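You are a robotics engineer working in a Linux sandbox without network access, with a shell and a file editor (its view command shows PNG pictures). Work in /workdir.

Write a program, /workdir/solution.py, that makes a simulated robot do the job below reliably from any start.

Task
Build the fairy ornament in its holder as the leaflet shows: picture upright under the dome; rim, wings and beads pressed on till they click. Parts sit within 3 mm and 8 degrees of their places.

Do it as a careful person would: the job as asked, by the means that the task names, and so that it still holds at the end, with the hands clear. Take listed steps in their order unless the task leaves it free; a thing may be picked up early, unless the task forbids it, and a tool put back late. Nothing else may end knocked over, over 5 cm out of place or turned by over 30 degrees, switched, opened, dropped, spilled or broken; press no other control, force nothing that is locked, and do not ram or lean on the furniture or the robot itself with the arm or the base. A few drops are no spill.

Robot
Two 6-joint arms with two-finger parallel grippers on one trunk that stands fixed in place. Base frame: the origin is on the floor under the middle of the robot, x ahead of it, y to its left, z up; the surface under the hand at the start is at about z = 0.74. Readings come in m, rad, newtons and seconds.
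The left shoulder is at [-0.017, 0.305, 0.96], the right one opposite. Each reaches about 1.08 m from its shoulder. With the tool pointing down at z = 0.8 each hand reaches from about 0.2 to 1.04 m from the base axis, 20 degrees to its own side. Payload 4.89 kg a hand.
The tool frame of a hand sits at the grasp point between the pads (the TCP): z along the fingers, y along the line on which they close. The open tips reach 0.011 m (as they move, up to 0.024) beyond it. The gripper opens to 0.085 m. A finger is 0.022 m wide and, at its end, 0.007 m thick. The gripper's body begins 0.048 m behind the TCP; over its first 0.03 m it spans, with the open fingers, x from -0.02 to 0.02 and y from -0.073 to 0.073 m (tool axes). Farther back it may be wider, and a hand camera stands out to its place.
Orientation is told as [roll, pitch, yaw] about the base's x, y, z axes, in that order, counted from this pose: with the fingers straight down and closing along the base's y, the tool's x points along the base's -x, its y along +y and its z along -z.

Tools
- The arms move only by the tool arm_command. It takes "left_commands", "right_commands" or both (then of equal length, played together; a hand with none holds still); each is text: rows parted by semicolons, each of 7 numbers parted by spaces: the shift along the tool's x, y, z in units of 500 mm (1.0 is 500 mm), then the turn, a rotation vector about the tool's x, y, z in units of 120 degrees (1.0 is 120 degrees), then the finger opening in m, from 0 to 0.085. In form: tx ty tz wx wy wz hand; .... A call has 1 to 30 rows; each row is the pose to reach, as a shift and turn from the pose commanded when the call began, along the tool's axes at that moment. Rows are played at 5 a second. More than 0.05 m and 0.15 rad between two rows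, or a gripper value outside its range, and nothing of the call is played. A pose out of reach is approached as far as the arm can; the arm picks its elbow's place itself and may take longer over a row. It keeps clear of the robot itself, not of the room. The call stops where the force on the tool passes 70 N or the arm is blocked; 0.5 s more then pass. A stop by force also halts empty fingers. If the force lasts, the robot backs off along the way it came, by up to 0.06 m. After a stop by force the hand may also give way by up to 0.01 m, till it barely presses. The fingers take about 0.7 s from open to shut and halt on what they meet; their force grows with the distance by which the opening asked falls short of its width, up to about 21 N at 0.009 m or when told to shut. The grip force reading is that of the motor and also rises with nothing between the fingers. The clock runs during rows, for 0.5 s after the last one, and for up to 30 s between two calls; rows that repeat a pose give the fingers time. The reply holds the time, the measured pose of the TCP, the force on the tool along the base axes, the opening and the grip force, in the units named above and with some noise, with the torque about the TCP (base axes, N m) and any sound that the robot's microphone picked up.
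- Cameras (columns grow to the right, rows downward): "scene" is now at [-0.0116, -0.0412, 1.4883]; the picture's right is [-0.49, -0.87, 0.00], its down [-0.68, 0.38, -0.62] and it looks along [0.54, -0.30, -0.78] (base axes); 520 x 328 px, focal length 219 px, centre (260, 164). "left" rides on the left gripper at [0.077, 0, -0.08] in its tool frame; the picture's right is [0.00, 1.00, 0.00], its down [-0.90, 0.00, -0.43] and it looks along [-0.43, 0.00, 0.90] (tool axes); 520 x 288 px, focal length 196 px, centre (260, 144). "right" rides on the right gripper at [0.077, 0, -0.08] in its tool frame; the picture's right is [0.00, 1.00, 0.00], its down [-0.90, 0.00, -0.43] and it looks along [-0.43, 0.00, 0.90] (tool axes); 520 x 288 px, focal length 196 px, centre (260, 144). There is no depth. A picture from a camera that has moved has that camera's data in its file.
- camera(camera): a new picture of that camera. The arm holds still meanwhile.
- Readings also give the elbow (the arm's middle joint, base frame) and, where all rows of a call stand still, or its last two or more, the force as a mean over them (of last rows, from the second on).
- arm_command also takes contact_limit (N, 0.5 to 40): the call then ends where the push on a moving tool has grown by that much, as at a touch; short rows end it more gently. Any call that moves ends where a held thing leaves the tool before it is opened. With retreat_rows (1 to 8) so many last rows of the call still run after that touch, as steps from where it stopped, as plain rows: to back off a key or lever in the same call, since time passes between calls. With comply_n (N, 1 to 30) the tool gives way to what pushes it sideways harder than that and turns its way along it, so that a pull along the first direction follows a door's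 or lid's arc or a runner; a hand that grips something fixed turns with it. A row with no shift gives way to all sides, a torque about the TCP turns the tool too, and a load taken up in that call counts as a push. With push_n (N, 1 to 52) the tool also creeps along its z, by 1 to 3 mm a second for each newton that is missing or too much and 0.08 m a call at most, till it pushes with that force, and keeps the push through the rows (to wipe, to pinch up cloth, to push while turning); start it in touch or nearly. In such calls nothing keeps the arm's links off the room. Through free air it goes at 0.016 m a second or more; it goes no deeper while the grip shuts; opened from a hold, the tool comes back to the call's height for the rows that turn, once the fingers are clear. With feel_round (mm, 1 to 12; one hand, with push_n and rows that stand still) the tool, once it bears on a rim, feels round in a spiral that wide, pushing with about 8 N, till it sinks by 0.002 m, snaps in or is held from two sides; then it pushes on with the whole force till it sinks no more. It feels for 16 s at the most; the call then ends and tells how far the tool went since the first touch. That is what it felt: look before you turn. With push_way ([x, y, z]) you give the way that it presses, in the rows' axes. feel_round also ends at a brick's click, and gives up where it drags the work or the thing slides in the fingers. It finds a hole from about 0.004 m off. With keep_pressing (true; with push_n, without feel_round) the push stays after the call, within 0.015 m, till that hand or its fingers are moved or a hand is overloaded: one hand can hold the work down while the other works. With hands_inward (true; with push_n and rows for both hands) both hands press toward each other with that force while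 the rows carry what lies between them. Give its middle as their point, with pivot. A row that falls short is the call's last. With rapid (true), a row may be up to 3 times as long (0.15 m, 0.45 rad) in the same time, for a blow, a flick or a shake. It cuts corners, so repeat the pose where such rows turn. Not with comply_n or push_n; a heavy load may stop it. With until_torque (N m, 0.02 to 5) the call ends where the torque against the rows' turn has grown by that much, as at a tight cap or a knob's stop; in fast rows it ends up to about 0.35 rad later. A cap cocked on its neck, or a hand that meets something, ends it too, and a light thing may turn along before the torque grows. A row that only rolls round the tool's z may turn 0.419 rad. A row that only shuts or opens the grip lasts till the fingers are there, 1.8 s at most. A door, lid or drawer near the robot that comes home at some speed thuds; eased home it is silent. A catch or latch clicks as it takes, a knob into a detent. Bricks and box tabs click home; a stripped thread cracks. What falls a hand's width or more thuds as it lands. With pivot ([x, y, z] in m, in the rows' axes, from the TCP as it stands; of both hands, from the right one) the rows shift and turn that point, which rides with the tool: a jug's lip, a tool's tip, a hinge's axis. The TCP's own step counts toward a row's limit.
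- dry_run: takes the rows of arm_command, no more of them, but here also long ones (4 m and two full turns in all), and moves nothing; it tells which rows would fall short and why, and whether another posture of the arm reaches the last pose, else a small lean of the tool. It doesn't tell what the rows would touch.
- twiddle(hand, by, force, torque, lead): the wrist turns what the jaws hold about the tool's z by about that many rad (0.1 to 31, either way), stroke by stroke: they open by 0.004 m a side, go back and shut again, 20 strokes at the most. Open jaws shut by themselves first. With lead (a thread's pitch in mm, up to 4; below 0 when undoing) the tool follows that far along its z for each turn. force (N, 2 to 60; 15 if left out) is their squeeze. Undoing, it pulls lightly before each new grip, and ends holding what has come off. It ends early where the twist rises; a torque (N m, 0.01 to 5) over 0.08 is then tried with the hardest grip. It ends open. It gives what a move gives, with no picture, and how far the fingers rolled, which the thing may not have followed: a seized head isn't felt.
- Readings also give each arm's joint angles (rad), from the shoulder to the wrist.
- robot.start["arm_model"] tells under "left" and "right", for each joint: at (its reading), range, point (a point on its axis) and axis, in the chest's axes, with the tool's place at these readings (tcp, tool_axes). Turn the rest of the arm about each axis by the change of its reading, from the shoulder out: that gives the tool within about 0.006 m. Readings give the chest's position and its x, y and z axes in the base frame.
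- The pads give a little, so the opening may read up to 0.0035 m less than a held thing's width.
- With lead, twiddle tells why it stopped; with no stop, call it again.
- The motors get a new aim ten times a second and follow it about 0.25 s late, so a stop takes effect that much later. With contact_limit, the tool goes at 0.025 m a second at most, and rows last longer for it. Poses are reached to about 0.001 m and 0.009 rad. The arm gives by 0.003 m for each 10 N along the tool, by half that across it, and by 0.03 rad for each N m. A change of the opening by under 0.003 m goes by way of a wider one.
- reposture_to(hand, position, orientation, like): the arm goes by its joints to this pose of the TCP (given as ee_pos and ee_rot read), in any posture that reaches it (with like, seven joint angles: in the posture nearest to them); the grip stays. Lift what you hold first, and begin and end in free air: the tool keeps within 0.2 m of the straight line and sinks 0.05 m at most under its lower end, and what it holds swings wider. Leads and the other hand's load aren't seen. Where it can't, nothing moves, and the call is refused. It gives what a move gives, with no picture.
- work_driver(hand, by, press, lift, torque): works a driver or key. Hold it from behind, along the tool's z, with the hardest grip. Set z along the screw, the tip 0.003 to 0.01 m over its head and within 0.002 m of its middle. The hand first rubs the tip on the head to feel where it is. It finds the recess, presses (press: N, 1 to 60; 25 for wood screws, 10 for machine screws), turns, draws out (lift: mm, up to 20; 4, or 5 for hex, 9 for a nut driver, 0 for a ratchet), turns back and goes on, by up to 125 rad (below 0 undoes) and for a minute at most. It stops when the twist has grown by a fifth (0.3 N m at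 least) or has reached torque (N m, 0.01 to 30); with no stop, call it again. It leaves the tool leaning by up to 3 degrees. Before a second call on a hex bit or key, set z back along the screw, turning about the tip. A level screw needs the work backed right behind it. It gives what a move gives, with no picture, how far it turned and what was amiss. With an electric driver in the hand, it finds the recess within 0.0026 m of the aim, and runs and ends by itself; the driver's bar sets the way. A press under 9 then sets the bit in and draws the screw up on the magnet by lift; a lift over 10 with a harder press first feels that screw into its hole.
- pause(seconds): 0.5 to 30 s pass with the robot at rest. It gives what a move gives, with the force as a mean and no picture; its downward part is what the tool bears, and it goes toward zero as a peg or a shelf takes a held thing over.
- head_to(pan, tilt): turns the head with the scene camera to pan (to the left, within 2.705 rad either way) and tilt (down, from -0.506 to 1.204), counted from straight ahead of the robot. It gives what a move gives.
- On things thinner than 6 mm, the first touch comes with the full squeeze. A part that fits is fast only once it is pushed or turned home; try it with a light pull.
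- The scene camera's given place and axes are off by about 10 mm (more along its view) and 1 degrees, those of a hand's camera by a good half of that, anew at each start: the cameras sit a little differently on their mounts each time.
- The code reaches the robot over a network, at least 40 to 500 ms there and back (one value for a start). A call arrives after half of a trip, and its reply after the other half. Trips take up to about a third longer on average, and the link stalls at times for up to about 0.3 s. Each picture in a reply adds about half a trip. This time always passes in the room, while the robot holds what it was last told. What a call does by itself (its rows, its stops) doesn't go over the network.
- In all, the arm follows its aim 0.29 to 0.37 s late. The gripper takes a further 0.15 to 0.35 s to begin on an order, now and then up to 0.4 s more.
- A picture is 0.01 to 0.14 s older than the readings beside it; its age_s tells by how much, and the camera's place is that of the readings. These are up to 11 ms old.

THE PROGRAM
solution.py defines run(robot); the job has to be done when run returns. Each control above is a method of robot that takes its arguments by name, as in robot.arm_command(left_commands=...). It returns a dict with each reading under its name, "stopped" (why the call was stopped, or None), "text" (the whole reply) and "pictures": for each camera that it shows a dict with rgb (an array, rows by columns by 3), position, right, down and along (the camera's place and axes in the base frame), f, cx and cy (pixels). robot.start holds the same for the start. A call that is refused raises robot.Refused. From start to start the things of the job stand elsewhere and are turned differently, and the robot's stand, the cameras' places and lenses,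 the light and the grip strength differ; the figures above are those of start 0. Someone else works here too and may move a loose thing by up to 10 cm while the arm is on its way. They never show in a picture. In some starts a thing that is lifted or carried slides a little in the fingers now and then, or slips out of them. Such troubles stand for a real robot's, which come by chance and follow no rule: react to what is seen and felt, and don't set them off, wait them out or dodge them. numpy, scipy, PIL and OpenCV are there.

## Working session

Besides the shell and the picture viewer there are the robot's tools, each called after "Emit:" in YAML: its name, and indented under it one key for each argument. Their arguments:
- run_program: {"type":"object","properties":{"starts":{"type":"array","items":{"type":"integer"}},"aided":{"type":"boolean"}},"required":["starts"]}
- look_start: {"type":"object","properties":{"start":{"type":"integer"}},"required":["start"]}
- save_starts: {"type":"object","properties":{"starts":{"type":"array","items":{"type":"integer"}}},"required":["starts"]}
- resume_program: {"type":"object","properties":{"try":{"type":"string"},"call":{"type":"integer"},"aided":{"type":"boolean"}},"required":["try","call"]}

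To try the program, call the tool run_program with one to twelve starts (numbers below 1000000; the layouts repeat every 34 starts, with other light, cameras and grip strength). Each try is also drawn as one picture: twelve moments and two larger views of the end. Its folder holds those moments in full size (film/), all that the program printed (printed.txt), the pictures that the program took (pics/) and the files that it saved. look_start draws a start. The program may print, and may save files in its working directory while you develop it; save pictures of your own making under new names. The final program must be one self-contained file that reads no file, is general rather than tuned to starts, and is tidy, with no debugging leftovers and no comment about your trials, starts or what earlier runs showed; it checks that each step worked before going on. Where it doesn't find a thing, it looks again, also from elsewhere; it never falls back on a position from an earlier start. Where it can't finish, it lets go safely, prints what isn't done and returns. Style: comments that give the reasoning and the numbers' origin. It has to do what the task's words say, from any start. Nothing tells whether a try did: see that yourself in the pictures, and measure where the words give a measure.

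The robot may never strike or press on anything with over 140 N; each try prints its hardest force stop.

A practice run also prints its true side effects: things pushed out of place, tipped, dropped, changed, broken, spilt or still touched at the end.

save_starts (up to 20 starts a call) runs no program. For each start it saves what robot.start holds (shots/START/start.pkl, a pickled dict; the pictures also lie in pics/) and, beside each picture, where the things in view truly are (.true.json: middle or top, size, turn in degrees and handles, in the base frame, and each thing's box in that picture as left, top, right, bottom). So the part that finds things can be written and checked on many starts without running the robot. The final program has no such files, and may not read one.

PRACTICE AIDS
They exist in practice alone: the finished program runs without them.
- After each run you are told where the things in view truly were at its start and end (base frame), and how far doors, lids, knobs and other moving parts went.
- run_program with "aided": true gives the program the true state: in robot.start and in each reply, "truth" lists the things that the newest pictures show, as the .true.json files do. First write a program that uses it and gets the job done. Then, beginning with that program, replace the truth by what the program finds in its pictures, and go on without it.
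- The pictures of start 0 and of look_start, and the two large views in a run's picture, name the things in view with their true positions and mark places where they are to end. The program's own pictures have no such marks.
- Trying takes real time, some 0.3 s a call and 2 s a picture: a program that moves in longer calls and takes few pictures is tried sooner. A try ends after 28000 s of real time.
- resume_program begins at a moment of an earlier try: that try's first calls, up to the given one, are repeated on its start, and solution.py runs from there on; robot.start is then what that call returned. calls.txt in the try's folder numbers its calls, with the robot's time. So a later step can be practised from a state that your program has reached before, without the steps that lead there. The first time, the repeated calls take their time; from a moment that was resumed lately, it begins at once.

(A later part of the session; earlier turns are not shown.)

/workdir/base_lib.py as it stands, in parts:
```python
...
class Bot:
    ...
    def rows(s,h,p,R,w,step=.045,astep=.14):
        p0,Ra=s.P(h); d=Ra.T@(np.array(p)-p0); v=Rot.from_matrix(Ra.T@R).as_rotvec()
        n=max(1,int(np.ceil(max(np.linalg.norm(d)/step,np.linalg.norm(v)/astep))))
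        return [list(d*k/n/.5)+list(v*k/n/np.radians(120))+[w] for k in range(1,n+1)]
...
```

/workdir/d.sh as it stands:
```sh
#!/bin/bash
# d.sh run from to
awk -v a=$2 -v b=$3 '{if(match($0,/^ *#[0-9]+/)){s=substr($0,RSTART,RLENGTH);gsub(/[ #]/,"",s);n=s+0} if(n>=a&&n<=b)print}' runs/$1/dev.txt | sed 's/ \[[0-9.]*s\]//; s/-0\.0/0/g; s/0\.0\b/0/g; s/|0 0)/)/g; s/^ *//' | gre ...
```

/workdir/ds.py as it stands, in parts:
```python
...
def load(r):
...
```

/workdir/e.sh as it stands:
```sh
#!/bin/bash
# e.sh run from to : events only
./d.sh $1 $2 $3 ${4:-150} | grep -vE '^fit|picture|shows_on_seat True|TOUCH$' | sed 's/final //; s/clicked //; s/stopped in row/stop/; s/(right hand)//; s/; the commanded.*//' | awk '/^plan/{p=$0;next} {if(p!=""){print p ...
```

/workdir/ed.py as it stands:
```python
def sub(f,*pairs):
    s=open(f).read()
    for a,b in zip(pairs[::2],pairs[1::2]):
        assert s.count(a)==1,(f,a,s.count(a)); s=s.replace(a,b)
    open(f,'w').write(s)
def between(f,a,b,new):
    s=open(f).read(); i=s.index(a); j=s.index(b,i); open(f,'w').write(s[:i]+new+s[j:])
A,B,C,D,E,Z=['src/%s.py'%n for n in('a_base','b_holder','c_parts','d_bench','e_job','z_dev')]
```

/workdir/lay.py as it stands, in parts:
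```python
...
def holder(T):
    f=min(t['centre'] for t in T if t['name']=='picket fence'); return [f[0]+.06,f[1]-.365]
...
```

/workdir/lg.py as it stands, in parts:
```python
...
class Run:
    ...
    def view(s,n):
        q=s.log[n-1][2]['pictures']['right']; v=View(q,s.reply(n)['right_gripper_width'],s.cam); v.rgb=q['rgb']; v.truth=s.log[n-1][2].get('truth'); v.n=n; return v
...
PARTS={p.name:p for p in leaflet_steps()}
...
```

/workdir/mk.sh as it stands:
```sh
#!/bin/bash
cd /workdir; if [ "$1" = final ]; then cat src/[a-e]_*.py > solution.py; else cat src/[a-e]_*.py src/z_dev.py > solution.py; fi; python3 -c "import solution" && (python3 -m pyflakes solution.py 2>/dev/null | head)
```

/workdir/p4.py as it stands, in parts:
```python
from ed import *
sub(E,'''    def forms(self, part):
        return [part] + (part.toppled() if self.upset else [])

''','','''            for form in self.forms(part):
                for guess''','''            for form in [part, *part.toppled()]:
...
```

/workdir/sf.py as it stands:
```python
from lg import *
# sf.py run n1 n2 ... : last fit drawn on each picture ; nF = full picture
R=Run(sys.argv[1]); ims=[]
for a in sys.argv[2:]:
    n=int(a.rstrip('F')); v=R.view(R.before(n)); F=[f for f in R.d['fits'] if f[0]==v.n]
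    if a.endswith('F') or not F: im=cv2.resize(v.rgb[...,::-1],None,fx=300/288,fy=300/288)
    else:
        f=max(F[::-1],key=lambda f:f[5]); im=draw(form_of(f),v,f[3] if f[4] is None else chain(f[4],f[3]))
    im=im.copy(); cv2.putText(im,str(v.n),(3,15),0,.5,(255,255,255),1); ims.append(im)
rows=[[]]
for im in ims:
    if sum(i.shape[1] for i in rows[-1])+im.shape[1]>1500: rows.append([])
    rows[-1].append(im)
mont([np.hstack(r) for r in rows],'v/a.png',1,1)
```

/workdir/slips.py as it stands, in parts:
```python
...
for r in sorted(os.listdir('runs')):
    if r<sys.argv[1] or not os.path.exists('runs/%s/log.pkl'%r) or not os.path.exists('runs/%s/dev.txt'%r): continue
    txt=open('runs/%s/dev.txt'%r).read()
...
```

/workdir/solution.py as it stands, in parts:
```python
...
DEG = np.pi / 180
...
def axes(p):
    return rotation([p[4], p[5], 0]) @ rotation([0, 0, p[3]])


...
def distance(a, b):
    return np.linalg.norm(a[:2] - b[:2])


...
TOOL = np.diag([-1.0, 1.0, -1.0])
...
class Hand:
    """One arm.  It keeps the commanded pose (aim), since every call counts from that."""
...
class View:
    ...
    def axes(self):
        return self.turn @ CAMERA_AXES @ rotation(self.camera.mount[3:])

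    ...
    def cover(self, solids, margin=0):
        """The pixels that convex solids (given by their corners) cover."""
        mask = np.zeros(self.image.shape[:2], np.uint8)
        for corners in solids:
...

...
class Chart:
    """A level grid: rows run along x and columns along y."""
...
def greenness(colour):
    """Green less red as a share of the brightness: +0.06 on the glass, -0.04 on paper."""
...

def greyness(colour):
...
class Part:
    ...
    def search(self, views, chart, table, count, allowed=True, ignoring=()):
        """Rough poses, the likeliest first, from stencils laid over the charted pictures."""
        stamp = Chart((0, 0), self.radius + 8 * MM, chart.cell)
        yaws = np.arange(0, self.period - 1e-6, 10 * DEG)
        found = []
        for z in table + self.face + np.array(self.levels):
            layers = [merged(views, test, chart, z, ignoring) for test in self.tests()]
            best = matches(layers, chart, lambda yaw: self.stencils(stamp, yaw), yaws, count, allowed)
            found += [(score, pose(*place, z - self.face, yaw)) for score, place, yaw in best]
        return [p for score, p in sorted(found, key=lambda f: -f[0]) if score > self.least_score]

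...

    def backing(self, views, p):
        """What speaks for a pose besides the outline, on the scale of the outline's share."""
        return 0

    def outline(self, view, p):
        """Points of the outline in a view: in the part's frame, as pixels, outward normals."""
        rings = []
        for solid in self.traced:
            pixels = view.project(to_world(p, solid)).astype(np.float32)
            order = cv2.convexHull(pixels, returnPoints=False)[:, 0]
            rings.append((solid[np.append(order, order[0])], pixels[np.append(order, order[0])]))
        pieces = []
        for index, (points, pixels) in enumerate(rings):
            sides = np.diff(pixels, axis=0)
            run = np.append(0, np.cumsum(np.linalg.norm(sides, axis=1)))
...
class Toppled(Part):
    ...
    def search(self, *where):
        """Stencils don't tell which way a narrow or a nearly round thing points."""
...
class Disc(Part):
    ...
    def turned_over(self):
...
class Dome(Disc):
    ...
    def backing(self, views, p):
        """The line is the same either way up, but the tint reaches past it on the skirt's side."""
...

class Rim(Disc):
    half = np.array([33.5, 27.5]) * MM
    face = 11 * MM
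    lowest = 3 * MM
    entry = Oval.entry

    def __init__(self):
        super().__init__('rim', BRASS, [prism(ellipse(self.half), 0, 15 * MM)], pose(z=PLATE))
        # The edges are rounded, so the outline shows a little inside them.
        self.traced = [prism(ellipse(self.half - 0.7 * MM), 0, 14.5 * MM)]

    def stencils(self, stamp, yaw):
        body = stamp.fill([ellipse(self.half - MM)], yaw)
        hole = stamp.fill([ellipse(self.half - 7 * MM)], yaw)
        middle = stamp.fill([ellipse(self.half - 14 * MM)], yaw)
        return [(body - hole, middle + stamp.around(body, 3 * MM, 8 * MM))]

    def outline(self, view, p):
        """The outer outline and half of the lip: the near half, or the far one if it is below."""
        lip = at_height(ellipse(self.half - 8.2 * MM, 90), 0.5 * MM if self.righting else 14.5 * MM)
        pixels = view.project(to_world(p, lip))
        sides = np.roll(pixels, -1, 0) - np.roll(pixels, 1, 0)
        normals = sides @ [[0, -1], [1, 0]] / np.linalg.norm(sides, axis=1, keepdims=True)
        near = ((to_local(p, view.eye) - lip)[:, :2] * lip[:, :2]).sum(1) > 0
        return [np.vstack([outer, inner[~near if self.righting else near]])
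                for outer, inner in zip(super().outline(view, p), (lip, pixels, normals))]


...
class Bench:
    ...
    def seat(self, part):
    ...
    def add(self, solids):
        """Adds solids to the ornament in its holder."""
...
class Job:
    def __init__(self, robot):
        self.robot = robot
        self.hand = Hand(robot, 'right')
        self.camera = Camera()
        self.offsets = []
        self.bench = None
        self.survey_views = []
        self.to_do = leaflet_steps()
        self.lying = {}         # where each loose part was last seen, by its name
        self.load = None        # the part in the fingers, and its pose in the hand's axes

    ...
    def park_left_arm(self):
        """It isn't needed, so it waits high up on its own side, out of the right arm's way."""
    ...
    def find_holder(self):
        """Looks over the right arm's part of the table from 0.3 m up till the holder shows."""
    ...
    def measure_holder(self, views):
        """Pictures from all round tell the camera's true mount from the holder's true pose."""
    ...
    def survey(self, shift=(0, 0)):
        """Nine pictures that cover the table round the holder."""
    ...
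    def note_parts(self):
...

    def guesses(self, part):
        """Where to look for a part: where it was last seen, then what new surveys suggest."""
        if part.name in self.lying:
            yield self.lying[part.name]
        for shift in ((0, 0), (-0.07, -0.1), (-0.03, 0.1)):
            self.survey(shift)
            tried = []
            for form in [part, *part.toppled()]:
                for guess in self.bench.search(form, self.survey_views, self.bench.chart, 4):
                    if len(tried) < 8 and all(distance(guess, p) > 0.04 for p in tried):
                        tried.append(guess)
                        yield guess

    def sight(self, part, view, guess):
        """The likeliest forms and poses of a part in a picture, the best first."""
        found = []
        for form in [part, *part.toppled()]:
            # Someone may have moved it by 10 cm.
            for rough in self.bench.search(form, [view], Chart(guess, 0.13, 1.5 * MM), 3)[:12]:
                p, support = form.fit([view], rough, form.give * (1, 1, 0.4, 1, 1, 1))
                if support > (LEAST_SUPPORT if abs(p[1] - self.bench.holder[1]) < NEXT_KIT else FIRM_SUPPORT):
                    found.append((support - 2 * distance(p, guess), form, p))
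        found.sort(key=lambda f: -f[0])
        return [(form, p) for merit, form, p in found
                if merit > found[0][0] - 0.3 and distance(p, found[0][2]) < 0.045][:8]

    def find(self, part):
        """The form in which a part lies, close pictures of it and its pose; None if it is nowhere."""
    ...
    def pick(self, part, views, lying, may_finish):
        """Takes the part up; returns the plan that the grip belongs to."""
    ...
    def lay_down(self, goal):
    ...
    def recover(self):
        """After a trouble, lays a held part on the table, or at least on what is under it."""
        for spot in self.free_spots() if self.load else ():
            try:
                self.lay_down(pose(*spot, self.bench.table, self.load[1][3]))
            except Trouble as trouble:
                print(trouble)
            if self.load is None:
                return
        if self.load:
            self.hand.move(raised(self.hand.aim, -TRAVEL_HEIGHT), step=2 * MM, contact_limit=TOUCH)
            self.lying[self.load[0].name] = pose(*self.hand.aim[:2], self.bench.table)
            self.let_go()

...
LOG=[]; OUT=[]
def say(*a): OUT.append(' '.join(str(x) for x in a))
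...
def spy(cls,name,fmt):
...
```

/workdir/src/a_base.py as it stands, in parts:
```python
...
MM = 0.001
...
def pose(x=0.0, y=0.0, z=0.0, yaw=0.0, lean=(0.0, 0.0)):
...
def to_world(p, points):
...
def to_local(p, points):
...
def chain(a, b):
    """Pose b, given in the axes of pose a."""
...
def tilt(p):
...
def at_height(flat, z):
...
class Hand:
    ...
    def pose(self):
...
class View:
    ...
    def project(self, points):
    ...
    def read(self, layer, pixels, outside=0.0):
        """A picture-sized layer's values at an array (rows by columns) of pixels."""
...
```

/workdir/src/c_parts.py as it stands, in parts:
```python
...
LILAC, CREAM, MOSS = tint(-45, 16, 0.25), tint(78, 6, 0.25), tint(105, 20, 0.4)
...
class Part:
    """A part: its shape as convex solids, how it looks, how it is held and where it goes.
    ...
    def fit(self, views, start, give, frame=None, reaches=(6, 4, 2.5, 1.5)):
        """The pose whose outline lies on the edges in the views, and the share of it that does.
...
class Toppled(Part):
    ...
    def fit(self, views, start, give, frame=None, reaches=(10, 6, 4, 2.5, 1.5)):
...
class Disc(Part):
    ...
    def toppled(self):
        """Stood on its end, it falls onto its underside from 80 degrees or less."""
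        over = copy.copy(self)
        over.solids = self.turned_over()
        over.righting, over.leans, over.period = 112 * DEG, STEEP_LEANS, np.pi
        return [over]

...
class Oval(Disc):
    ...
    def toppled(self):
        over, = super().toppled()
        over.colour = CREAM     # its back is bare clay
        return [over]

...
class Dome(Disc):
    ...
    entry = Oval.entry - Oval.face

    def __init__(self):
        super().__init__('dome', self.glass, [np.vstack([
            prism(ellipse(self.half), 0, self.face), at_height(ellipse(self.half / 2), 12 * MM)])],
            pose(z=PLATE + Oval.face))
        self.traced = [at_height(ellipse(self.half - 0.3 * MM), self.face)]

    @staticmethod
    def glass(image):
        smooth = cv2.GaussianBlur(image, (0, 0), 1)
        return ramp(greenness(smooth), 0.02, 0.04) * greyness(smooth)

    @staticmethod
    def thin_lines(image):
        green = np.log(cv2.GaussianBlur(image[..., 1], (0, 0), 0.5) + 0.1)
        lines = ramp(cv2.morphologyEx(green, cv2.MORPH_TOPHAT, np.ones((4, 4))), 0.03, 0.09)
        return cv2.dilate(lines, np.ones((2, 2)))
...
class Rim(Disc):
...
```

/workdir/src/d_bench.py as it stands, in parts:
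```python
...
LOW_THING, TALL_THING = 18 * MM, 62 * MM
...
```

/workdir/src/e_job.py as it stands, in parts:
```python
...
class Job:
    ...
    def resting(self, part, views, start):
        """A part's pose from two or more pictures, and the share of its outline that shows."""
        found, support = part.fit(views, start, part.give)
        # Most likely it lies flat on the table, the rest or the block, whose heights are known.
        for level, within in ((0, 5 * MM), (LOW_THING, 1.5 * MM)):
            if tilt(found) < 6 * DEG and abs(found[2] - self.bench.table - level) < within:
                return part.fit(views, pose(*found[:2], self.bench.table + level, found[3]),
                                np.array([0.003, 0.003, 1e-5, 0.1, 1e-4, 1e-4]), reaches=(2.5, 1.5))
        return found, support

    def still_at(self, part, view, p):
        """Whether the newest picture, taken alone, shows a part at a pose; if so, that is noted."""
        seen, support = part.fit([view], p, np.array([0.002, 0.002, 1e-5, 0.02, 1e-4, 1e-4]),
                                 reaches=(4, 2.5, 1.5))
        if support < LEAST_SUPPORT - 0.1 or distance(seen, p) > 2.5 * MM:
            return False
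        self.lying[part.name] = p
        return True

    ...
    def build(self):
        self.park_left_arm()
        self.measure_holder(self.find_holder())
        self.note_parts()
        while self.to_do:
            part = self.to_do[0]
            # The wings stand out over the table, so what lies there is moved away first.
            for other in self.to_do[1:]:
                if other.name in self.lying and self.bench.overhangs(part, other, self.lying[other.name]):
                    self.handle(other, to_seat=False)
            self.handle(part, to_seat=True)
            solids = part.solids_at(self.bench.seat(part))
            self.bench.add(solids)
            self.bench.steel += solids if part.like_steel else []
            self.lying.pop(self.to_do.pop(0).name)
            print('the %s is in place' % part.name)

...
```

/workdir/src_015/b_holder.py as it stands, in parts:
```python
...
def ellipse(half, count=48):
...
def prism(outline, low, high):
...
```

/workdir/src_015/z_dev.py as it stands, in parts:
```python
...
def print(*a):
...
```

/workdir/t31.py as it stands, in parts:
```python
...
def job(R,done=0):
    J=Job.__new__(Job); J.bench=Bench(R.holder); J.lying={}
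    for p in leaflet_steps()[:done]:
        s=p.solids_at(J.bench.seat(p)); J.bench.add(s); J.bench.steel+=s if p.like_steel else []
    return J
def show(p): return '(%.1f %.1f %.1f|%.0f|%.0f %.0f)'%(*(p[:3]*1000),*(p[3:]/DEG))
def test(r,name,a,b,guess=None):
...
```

View /workdir/v/a.png

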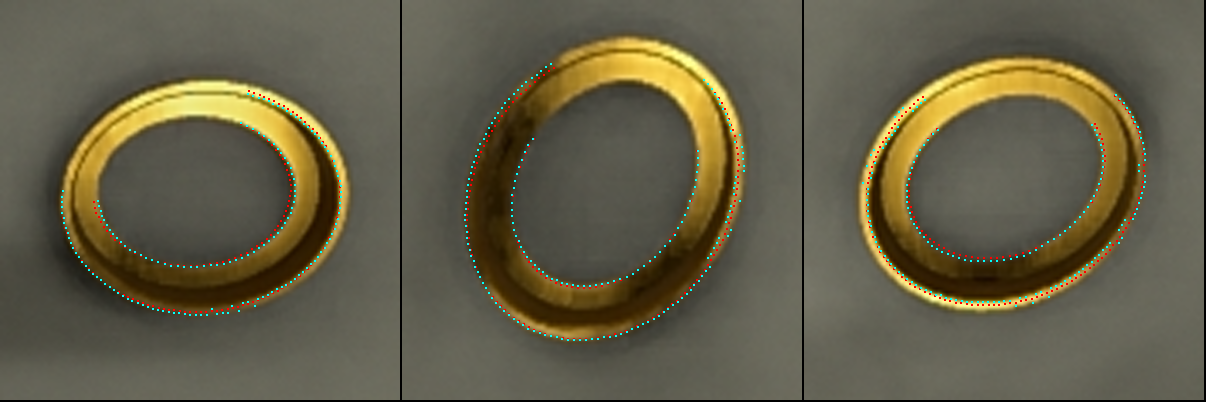

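```bash
cd /workdir && cat > t32.py <<'EOF'
from t31 import *
R,J,V,fits=test('016_start36','rim',109,111); f,p=fits[0][1:]
V.append(R.view(114)); res=[]
for z,w,o,top in itertools.product((0.5,2,3.5),(8.2,8.7),(0,.35,.7),(14.5,15.5)):
    def outline(self,view,p):
        lip=at_height(ellipse(self.half-w*MM,90),z*MM); pixels=view.project(to_world(p,lip)); sd=np.roll(pixels,-1,0)-np.roll(pixels,1,0); normals=sd@[[0,-1],[1,0]]/np.linalg.norm(sd,axis=1,keepdims=True)
        near = ((to_local(p, view.eye) - lip)[:, :2] * lip[:, :2]).sum(1) > 0
        return [np.vstack([a,b[~near]]) for a,b in zip(Part.outline(self,view,p),(lip,pixels,normals))]
    Rim.outline=outline; f.traced=[prism(ellipse(f.half-o*MM),0,top*MM)]
    q,s=J.resting(f,V,p); res.append((round(s,2),z,w,o,top,show(q)))
for r in sorted(res)[::-1][:8]: print(r)
EOF
python3 t32.py
```

```text
016_start36 rim 109 ([0.594, -0.105, 0.747], 180) T112 (594.0 -105.2 739.7|85|0 -0) 0.76 vs T0 (594.9 -105.5 740.6|86|-3 -9) 0.72 1s
(np.float64(0.95), 3.5, 8.7, 0, 15.5, '(593.9 -104.4 739.7|85|0 0)')
(np.float64(0.95), 2, 8.7, 0, 15.5, '(593.9 -104.4 739.7|85|0 0)')
(np.float64(0.95), 2, 8.2, 0, 15.5, '(593.9 -104.4 739.7|85|0 0)')
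(np.float64(0.95), 0.5, 8.2, 0, 15.5, '(593.9 -104.4 739.7|85|0 0)')
(np.float64(0.92), 3.5, 8.2, 0, 15.5, '(593.9 -104.5 739.7|84|0 0)')
(np.float64(0.9), 3.5, 8.7, 0, 14.5, '(593.9 -104.5 739.7|84|0 0)')
(np.float64(0.9), 2, 8.7, 0, 14.5, '(593.9 -104.5 739.7|84|0 0)')
(np.float64(0.9), 2, 8.2, 0, 14.5, '(593.9 -104.5 739.7|85|0 0)')
```

```bash
cd /workdir && python3 - <<'EOF'
from ed import *
sub(C,"0.5 * MM if self.righting else 14.5 * MM)","2 * MM if self.righting else 14.5 * MM)",
"""        self.traced = [prism(ellipse(self.half - 0.7 * MM), 0, 14.5 * MM)]
""","""        self.traced = [prism(ellipse(self.half - 0.7 * MM), 0, 14.5 * MM)]

    def toppled(self):
        over, = super().toppled()
        over.traced = over.solids   # its lower edge is sharp
        return [over]
""")
between(C,"""    def backing(self, views, p):
        \"\"\"The line is""","class Rim(Disc)",'''    def backing(self, views, p):
        """The line is the same either way up, but the tint reaches past it on the skirt's side."""
        crescents = []
        for view in views:
            own, other = (view.cover([to_world(p, solid) for solid in solids])
                          for solids in (self.solids, self.turned_over()))
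            usable = (own != other) & view.clear & (greyness(view.image) > 0.9)
            crescents.append([own[usable], greenness(view.image[usable])])
        own, green = np.hstack(crescents)
        # Over the table, the tinted crescent is greener than the other by about 0.02.
        return 5 * (green[own > 0].mean() - green[own == 0].mean()) if 0 < own.sum() < len(own) else 0


''')
sub(E,"""        self.load = None        # the part""","""        self.disturbed = set()  # the names of parts that may no longer be upright
        self.load = None        # the part""",
"""    def guesses(self, part):""","""    def forms(self, part):
        return [part, *part.toppled()] if part.name in self.disturbed else [part]

    def guesses(self, part):""",
"""            yield self.lying[part.name]
""","""            yield self.lying[part.name]
        self.disturbed.add(part.name)
""",
"""            tried = []
            for form in [part, *part.toppled()]:""","""            tried = []
            for form in self.forms(part):""",
"""        found = []
        for form in [part, *part.toppled()]:""","""        found = []
        for form in self.forms(part):""",
"""                print(trouble)
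                self.recover()
""","""                print(trouble)
                self.disturbed.add(part.name)
                self.recover()
""")
sub('t31.py',"J.lying={}","J.lying={}; J.disturbed=set(PARTS)")
EOF
./mk.sh; python3 t31.py | tail -8
cat > x_flip.py <<'EOF'

# flips the three oval parts on purpose, then builds the first three
_build=Job.build
def build(j):
    j.park_left_arm(); j.measure_holder(j.find_holder()); j.note_parts()
    for part in j.to_do[:3]:
        for _ in range(3):
            try:
                j.disturbed.clear(); form,views,p=j.find(part)
                fake=part.toppled()[0]; fake.colour=part.colour
                if part.name=='rim': fake.traced=part.traced; fake.outline=part.outline
                plan=j.pick(fake,views,p,True); j.lay_down(plan.goal)
                if plan.goal[4:].any(): say('FLIPPED',part.name); break
            except Trouble as t: print(t); j.recover()
    j.disturbed={p.name for p in j.to_do}; j.to_do=j.to_do[:3]; j.survey()
    j.park_left_arm=j.note_parts=j.find_holder=j.measure_holder=lambda *a:None
    _build(j)
Job.build=build
EOF
cat > x_truth.py <<'EOF'

def tr(part,p):
    T=[t for t in LOG[-1][2].get('truth',[]) if t['name'][-3:]==part.name[-3:] and ('wing' not in part.name or t['name']==part.name)]
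    t=min(T,key=lambda t:distance(np.array(t['centre']),p),default=None); return t and 'true tilt %d z %.0f off %.0f'%(t['tilt'],t['centre'][2]*1000,1000*distance(np.array(t['centre']),to_world(p,(np.vstack(part.solids).min(0)+np.vstack(part.solids).max(0))/2)))
spy(Job,'find',lambda s,r,part:r and '%s T%.0f %s %s'%(part.name,r[0].righting/DEG,show(r[2]),tr(r[0],r[2])))
EOF
cat x_flip.py x_truth.py >> solution.py; python3 -c "import solution"
```

```text
016_start36 rim 109 ([0.594, -0.105, 0.747], 180) T112 (593.9 -104.4 739.7|85|0 0) 0.93 vs T0 (594.9 -105.5 740.6|86|-3 -9) 0.72 1s
016_start36 rim 111 ([0.594, -0.105, 0.747], 180) T112 (593.9 -104.5 739.7|85|0 0) 0.98 vs T0 (593.5 -105.4 739.7|88|-0 -0) 0.74 2s
016_start36 rim 85 ([0.599, -0.276, 0.747], 0) T0 (599.0 -275.8 739.7|46|0 0) 0.99 vs T112 (599.4 -275.7 739.7|41|-0 0) 0.45 2s
015_start40 dome 88 ([0.69, -0.103, 0.746], 180) T112 (690.2 -103.1 739.7|95|-0 -0) 1.04 vs T0 (690.2 -103.1 739.7|95|-0 -0) 0.93 4s
015_start40 dome 54 ([0.651, -0.1, 0.75], 12) T112 (649.0 -100.0 744.0|80|3 12) 1.05 vs T0 (649.0 -100.0 744.0|80|4 12) 0.94 3s
015_start73 dome 58 ([0.811, -0.235, 0.746], 0) T0 (810.7 -235.1 739.7|86|-0 -0) 1.17 vs T112 (810.7 -235.1 739.7|86|-0 -0) 0.83 4s
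012_start55 dome 54 None T0 (984.6 -214.9 740.2|149|0 0) 1.08 vs T112 (984.6 -214.9 740.2|149|0 0) 0.91 4s
012_start65 dome 56 None T0 (952.0 -0.8 754.5|66|1 -1) 1.02 vs T112 (926.3 4.6 748.9|158|1 -1) 0.83 4s
```

Emit:
run_program:
  starts: [40,62]
  aided: true

```text
start 40: the program ran to its end; ended at 823 s after 335 calls; force stops 0; side effects: none; picture: runs/018_start40/film.png
truly, at the start (base frame, m): dusted clay oval middle [0.583, -0.156, 0.761], turned -96.0 degrees; glass dome middle [0.651, -0.1, 0.75], turned -10.0 degrees; brass rim middle [0.834, -0.079, 0.747], turned -130.0 degrees; purple wing middle [0.531, -0.46, 0.746], turned 146.0 degrees; pink wing middle [0.681, -0.493, 0.746], turned 104.0 degrees; green wing middle [0.562, -0.607, 0.746], turned -159.0 degrees; yellow wing middle [0.797, -0.467, 0.746], turned 120.0 degrees; pearl bead middle [0.817, -0.575, 0.747], turned 17.0 degrees; pearl bead middle [0.806, -0.328, 0.747], turned 6.0 degrees; pearl bead middle [0.516, -0.539, 0.747], turned 15.0 degrees; picket fence middle [0.6, 0.045, 0.757], turned -85.0 degrees; window wall middle [0.602, 0.145, 0.771], turned -93.0 degrees; picket fence middle [0.66, 0.045, 0.757], turned -94.0 degrees; drying rest middle [0.594, -0.121, 0.749], turned -108.0 degrees; ornament back middle [0.659, -0.32, 0.764], turned -90.0 degrees; window wall middle [0.672, 0.145, 0.771], turned -84.0 degrees
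truly, at the end (base frame, m): dusted clay oval middle [0.66, -0.32, 0.764], turned -90.0 degrees; glass dome middle [0.66, -0.32, 0.773], turned -89.0 degrees; brass rim middle [0.641, -0.724, 0.747], turned -171.0 degrees; purple wing middle [0.531, -0.46, 0.746], turned 146.0 degrees; pink wing middle [0.681, -0.493, 0.746], turned 104.0 degrees; green wing middle [0.562, -0.607, 0.746], turned -159.0 degrees; yellow wing middle [0.797, -0.467, 0.746], turned 120.0 degrees; pearl bead middle [0.817, -0.575, 0.747], turned 17.0 degrees; pearl bead middle [0.516, -0.539, 0.747], turned 15.0 degrees; picket fence middle [0.6, 0.045, 0.757], turned -85.0 degrees; window wall middle [0.602, 0.145, 0.771], turned -93.0 degrees; drying rest middle [0.594, -0.121, 0.749], turned -108.0 degrees; picket fence middle [0.66, 0.045, 0.757], turned -94.0 degrees; window wall middle [0.672, 0.145, 0.771], turned -84.0 degrees; plain wall middle [0.602, 0.24, 0.771], turned -86.0 degrees; signpost middle [0.734, 0.066, 0.765], turned -100.0 degrees
truly, parts that move: dial turns from 0 (shut) to 355 (open) degrees: 0 at the start, 0 to 0 on the way, 0 at the end
#152 the hand has no room at the oval
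#159 the hand has no room at the oval
#173 the fingers didn't close on the oval
#182 the hand has no room at the oval
#190 the hand has no room at the oval
#278 the dome slipped out of the fingers
#334 giving up on the dome
#335 not done: dome, rim
calls 335 t 823.3 cpu 164 left 2

start 62: the program ran to its end; ended at 614 s after 274 calls; force stops 0; side effects: none; picture: runs/018_start62/film.png
truly, at the start (base frame, m): dusted clay oval middle [0.708, -0.173, 0.761], turned -72.0 degrees; glass dome middle [0.585, -0.119, 0.746], turned 16.0 degrees; brass rim middle [0.905, -0.07, 0.747], turned -86.0 degrees; purple wing middle [0.564, -0.309, 0.746], turned 22.0 degrees; pink wing middle [0.837, -0.293, 0.746], turned -107.0 degrees; green wing middle [0.474, -0.285, 0.746], turned -49.0 degrees; yellow wing middle [0.8, -0.467, 0.746], turned -167.0 degrees; pearl bead middle [0.636, -0.417, 0.747], turned -58.0 degrees; pearl bead middle [0.864, -0.489, 0.747], turned -168.0 degrees; pearl bead middle [0.586, -0.668, 0.747], turned 92.0 degrees; window wall middle [0.652, 0.145, 0.771], turned -93.0 degrees; picket fence middle [0.65, 0.045, 0.757], turned -85.0 degrees; picket fence middle [0.71, 0.045, 0.757], turned -94.0 degrees; window wall middle [0.722, 0.145, 0.771], turned -84.0 degrees; plain wall middle [0.652, 0.24, 0.771], turned -86.0 degrees; signpost middle [0.784, 0.066, 0.765], turned -100.0 degrees
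truly, at the end (base frame, m): dusted clay oval middle [0.709, -0.32, 0.764], turned -90.0 degrees; glass dome middle [0.71, -0.32, 0.773], turned -90.0 degrees; brass rim middle [0.71, -0.32, 0.768], turned -90.0 degrees; purple wing middle [0.564, -0.309, 0.746], turned 22.0 degrees; pink wing middle [0.837, -0.293, 0.746], turned -107.0 degrees; green wing middle [0.474, -0.285, 0.746], turned -49.0 degrees; yellow wing middle [0.8, -0.467, 0.746], turned -167.0 degrees; pearl bead middle [0.636, -0.417, 0.747], turned -58.0 degrees; pearl bead middle [0.864, -0.489, 0.747], turned -168.0 degrees; ornament back middle [0.708, -0.32, 0.764], turned -90.0 degrees; drying rest middle [0.704, -0.136, 0.749], turned -84.0 degrees; leaflet middle [0.996, -0.411, 0.873], turned -93.0 degrees; picket fence middle [0.71, 0.045, 0.757], turned -94.0 degrees; picket fence middle [0.65, 0.045, 0.757], turned -85.0 degrees; signpost middle [0.784, 0.066, 0.765], turned -100.0 degrees
calls 274 t 613.9 cpu 94 left 0
```

```bash
cd /workdir && ./e.sh 018_start40 36 340 130 | grep -vE '^(measure_h|note_p|pick held)'; echo; ./e.sh 018_start62 36 340 130 | grep -E '^(find|FLIP|>>)'
```

```text
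find oval T0 (582.8 -156.5 757.6|-5.5) true tilt 0 z 761 off 1
plan pick (576.6 -155.8 783.0|-5.8|-4.1 -39.8) w42 False put (708.3 -649.7 770.4|-80|70.9 12.5)
lower high -4.3 False w 42.2 off [-0.2 -0.2]
FLIPPED oval
find dome T0 (649.1 -100 743.9|80.4|4.2 12.0) true tilt 12 z 750 off 1
plan pick (653.6 -101.5 764.8|-9.7|4.0 12.0) w54 False put (463.8 -92.1 760.7|-9.7)
lower high 0.3 False w 54.0 off [0.8 0.5]
find dome T0 (463.7 -92.3 739.6|79.6) true tilt 0 z 746 off 0
plan pick (462.6 -98.4 764.7|79.6|39.3 -7.2) w42 False put (505.3 43.1 770.4|100|-70.9 -12.5)
lower high -4.2 False w 42.3 off [-0.1  0.4]
FLIPPED dome
find rim T0 (834.0 -79.0 739.6|140.3) true tilt 0 z 747 off 0
plan pick (830.3 -76.0 765.9|-39.9|-25.7 -30.7) w55 False put (640.3 -714.0 770.9|-80|70.9 12.5)
lower high -0.4 False w 54.7 off [ 0.  -0.8]
FLIPPED rim
find oval T112 (708.1 -650.4 739.6|100.3) true tilt 180 z 743 off 0
plan pick (709.2 -656.6 765.0|100.5|39.3 7.3) w42 False put (461.2 -68.6 770.4|100|-70.9 -12.5)
>> the hand has no room at the oval t=381
find oval T112 (708.1 -650.6 739.6|100) true tilt 180 z 743 off 1
plan pick (709.2 -656.9 765.0|100|39.4 6.9) w42 False put (461.2 -68.6 770.4|100|-70.9 -12.5)
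>> the hand has no room at the oval t=403
find oval T112 (707.9 -650.3 739.6|99.3) true tilt 180 z 743 off 0
plan pick (709.0 -656.4 765.0|99.6|39.4 6.7) w42 False put (461.2 -68.6 770.4|100|-70.9 -12.5)
>> the fingers didn't close on the oval t=446
find oval T112 (722.5 -591.8 739.6|99.2) true tilt 180 z 743 off 1
plan pick (723.5 -598.0 765.0|99.2|39.5 6.4) w42 False put (461.2 -68.6 770.4|100|-70.9 -12.5)
>> the hand has no room at the oval t=468
find oval T112 (722.3 -591.6 739.6|98.8) true tilt 180 z 743 off 1
plan pick (723.2 -597.8 765.0|98.8|39.5 6.1) w42 False put (461.2 -68.6 770.4|100|-70.9 -12.5)
>> the hand has no room at the oval t=497
find oval T112 (722.3 -591.4 739.6|99.0) true tilt 180 z 743 off 1
plan pick (723.4 -597.6 765.0|99.3|39.5 6.5) w42 False put (461.2 -68.6 770.4|100|-70.9 -12.5)
lower high -4.3 False w 42.0 off [0.1 0.4]
find oval T0 (462.2 -70.3 739.6|286.0) true tilt 0 z 743 off 0
plan pick (462.2 -70.3 763.2|-74.0) w42 True put (659.8 -320.1 784.2|0)
lower high -0.3 False w 41.7 off [ 0.5 -0.1]
>> the oval is in place t=611
find dome T112 (505.4 42.4 739.6|97.7) true tilt 180 z 746 off 1
plan pick (504.6 48.6 764.7|-82.0|-39.6 -5.5) w42 False put (461.3 -117.4 770.4|-100|70.9 -12.5)
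lower high -1.8 False w 41.5 off [-0.6  0.2]
find dome T0 (463.6 -125.0 739.6|91.0) true tilt 0 z 746 off 0
plan pick (463.7 -124.9 762.9|91.0) w42 True put (659.8 -320.1 789.9|0)
>> the dome slipped out of the fingers t=705
find None
>> giving up on the dome t=812
>> not done: dome, rim t=823

find oval T0 (708.3 -172.8 757.9|18.0) true tilt 0 z 761 off 0
FLIPPED oval
find dome T0 (584.8 -119.1 739.9|106.0) true tilt 0 z 746 off 0
FLIPPED dome
find rim T0 (905.1 -69.5 739.9|3.4) true tilt 0 z 747 off 1
FLIPPED rim
find oval T112 (619.0 -545.9 739.9|141.4) true tilt 180 z 743 off 0
find oval T0 (778.6 -709.1 739.9|246.1) true tilt 0 z 743 off 0
>> the oval is in place t=392
find dome T112 (705.4 -578.6 739.9|100.3) true tilt 180 z 746 off 1
find dome T0 (788.3 -711.7 739.9|87.8) true tilt 0 z 746 off 0
>> the dome is in place t=511
find rim T112 (489.2 -13.1 739.9|80.6) true tilt 180 z 747 off 0
find rim T0 (504.5 -114.9 739.9|80.8) true tilt 0 z 747 off 1
>> the rim is in place t=612
```

```bash
cd /workdir && ./d.sh 018_start40 148 152 130 | tail -7; ./d.sh 018_start40 277 282 130 | head -20; python3 sf.py 018_start40 152 280F 282F
```

```text
fit oval T112 n4 (708.0 -650.5 739.6|100.3) -> (708.1 -650.3 739.6|100.5) q0.75
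fit oval T112 n1 (708.1 -650.3 739.6|100.5) -> (708.4 -649.4 739.6|100.5) q0.42
plan pick (709.2 -656.6 765.0|100.5|39.3 7.3) w42 final False put (461.2 -68.6 770.4|100|-70.9 -12.5)
#152 picture
fit oval T112 n5 (708.1 -650.3 739.6|100.5) -> (708.4 -650.8 738.1|102.8|6.7 -0.9) q0.60
fit oval T112 n1 (708.4 -650.8 738.1|102.8|6.7 -0.9) -> (708.6 -651.0 738.1|102.9|6.7 -0.9) q0.80
>> the hand has no room at the oval t=381
#278 TOUCH
>> the dome slipped out of the fingers t=705
#280 picture
#282 picture
```

View /workdir/v/a.png

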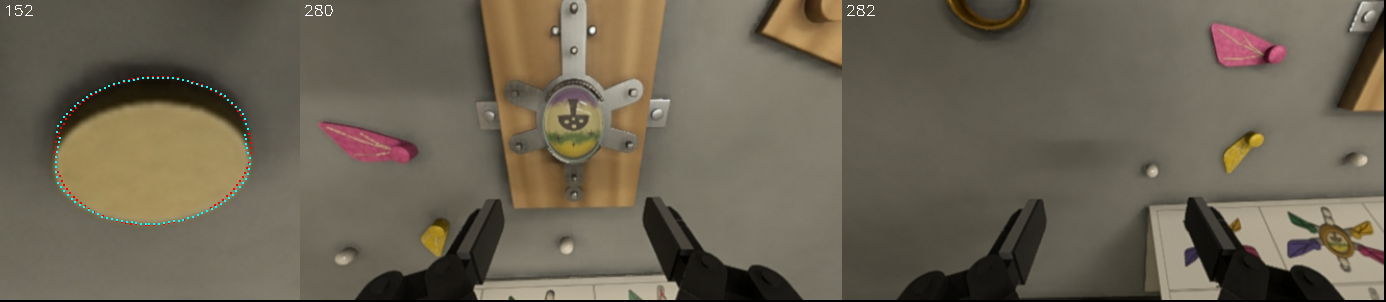

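```bash
cd /workdir && python3 - <<'EOF'
from ed import *
sub(C,"""        over.colour = CREAM     # its back is bare clay
""","""        over.colour = CREAM     # its back is bare clay, like its side
""","""        over.solids = self.turned_over()
""","""        over.solids = over.traced = self.turned_over()
""","""
    def toppled(self):
        over, = super().toppled()
        over.traced = over.solids   # its lower edge is sharp
        return [over]
""","",
"""    @staticmethod
    def glass(image):""","""    def toppled(self):
        over, = super().toppled()
        over.traced = self.traced   # the line is at half its height
        return [over]

    @staticmethod
    def glass(image):""")
between(E,"        for level, within in ((0, 5 * MM), (LOW_THING","    def still_at",'''        for level, within in ((0, 5 * MM), (LOW_THING, 1.5 * MM)):
            if abs(found[2] - self.bench.table - level) < within:
                flat = part.fit(views, pose(*found[:2], self.bench.table + level, found[3]),
                                np.array([0.003, 0.003, 1e-5, 0.1, 1e-4, 1e-4]), reaches=(2.5, 1.5))
                if tilt(found) < 6 * DEG or flat[1] > support - 0.05:
                    return flat
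        return found, support

''')
EOF
./mk.sh; cat > t33.py <<'EOF'
from t31 import *
import os,re
D=PARTS['dome']
for r in sorted(os.listdir('runs')):
    if not '012'<r<'016' and not r.startswith('018'): continue
    txt=open('runs/%s/dev.txt'%r).read(); R=Run(r); seat=chain(R.holder,D.place); o=[]
    for what in('oval','dome'):
        i=txt.find('the %s is in place'%what)
        if i<0: continue
        n=int(re.findall(r'#(\d+) picture',txt[:i])[-1]); v=R.view(n)
        p,q=D.fit([v],seat,D.give*(1,1,.4,1,1,1)); p2,q2=D.fit([v],seat,np.array([0.003, 0.003, 1e-4, 0.04, 0.003, 0.003])); o.append('%s %.2f %.2f'%(what,q,q2))
    print(r,o)
R=Run('018_start40'); seat=chain(R.holder,D.place); p,q=D.fit([R.view(280)],seat,D.give*(1,1,.4,1,1,1)); print(show(p-seat),q)
test('018_start40','oval',152,150)
EOF
python3 t33.py
```

```text
012_start40 ['oval 0.52 0.39', 'dome 0.94 0.90']
012_start48 ['oval 0.46 0.32', 'dome 1.00 0.99']
012_start51 ['oval 0.57 0.43', 'dome 0.98 0.97']
012_start55 ['oval 0.52 0.45', 'dome 0.84 0.82']
012_start62 ['oval 0.51 0.45', 'dome 0.97 0.96']
012_start65 ['oval 0.52 0.36', 'dome 0.96 0.97']
012_start73 ['oval 0.51 0.39', 'dome 0.98 0.97']
012_start99 ['oval 0.50 0.33', 'dome 0.97 0.94']
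013_start41 []
013_start9 []
014_start9 ['oval 0.55 0.42', 'dome 0.99 1.00']
015_start40 ['oval 0.48 0.34', 'dome 0.72 0.86']
015_start73 ['oval 0.56 0.38', 'dome 0.98 0.98']
015_start9 ['oval 0.53 0.48', 'dome 0.97 0.98']
018_start40 ['oval 0.55 0.30']
018_start62 ['oval 0.54 0.44', 'dome 1.00 0.98']
(0.6 -0.7 -0.6|1|-2 -3) 0.6496350364963503Traceback (most recent call last):
  File "/workdir/t33.py", line 14, in <module>
    test('018_start40','oval',152,150)
    ~~~~^^^^^^^^^^^^^^^^^^^^^^^^^^^^^^
  File "/workdir/t31.py", line 10, in test
    R=Run(r); part=PARTS[name]; J=job(R,list(PARTS).index(name)); V=[R.view(a),R.view(b)]
                                                                               ~~~~~~^^^
  File "/workdir/lg.py", line 10, in view
    q=s.log[n-1][2]['pictures']['right']; v=View(q,s.reply(n)['right_gripper_width'],s.cam); v.rgb=q['rgb']; v.truth=s.log[n-1][2].get('truth'); v.n=n; return v
      ~~~~~~~~~~~~~~~~~~~~~~~~~^^^^^^^^^
KeyError: 'right'
```

```bash
cd /workdir && cat > x_stress.py <<'EOF'

_play=Hand.play; DROPS=collections.Counter(); RNG=None; RATE=dict(wing=.6,bead=.6,oval=.6,dome=.8,rim=.6); NEAR=.06
def play(h,path,options):
    global RNG
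    if RNG is None: RNG=np.random.default_rng(int(abs(h.pose[0])*1e6))
    j=JOB
    if (h.side=='right' and j.load and not options and len(path)>6 and not j.load[0].righting and DROPS[j.load[0].name]<1
            and distance(path[-1],j.bench.seat(j.load[0]))<.015):
        DROPS[j.load[0].name]+=1
        if RNG.random()>RATE[j.load[0].name.split()[-1]]: return _play(h,path,options)
        d=RNG.uniform(-.02,NEAR); k=next((i for i,p in enumerate(path) if distance(p,path[-1])<d),len(path)-3)+1
        path=(path+path[-1:]*6)[:k+4]; tool=axes(h.aim)@TOOL; rows=[]
        for i,p in enumerate(path):
            shift=(p[:3]-h.aim[:3])@tool/.5; turn=Rotation.from_matrix(tool.T@axes(p)@TOOL).as_rotvec()/(120*DEG)
            rows.append(' '.join('%.6f'%v for v in(*shift,*turn,0 if i<k-2 else h.width+.002)))
        h.reply=h.robot.arm_command(right_commands='; '.join(rows)); h.aim=path[-1]; h.aim=h.pose
        say('   FORCED DROP'); _play(h,[h.aim]*5,{})
        return False
    return _play(h,path,options)
Hand.play=play
_sight=Job.sight
def sight(s,part,view,guess):
    r=_sight(s,part,view,guess)
    if not r and part.name in s.disturbed and distance(guess,s.bench.holder)<.1:
        T=[t for t in LOG[-1][2].get('truth',[]) if t['name'][-3:]==part.name[-3:] and ('wing' not in part.name or t['name']==part.name)]
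        say('   UNSEEN #%d'%SPY.n,[(((np.array(t['centre'])-s.bench.holder[:3])*1000).round().tolist(),t['tilt']) for t in T])
    return r
Job.sight=sight
EOF
python3 - <<'EOF'
from ed import *
sub(E,"""            for rough in self.bench.search(form, [view], Chart(guess, 0.13, 1.5 * MM), 3)[:12]:
""","""            roughs = self.bench.search(form, [view], Chart(guess, 0.13, 1.5 * MM), 3)[:12]
            if isinstance(part, Dome) and part.name in self.disturbed:
                roughs.append(self.bench.seat(part))    # its tint doesn't show over the picture
            for rough in roughs:
""")
EOF
./mk.sh; cat x_stress.py x_truth.py >> solution.py; python3 -c "import solution"
```

```text
(no output)
```

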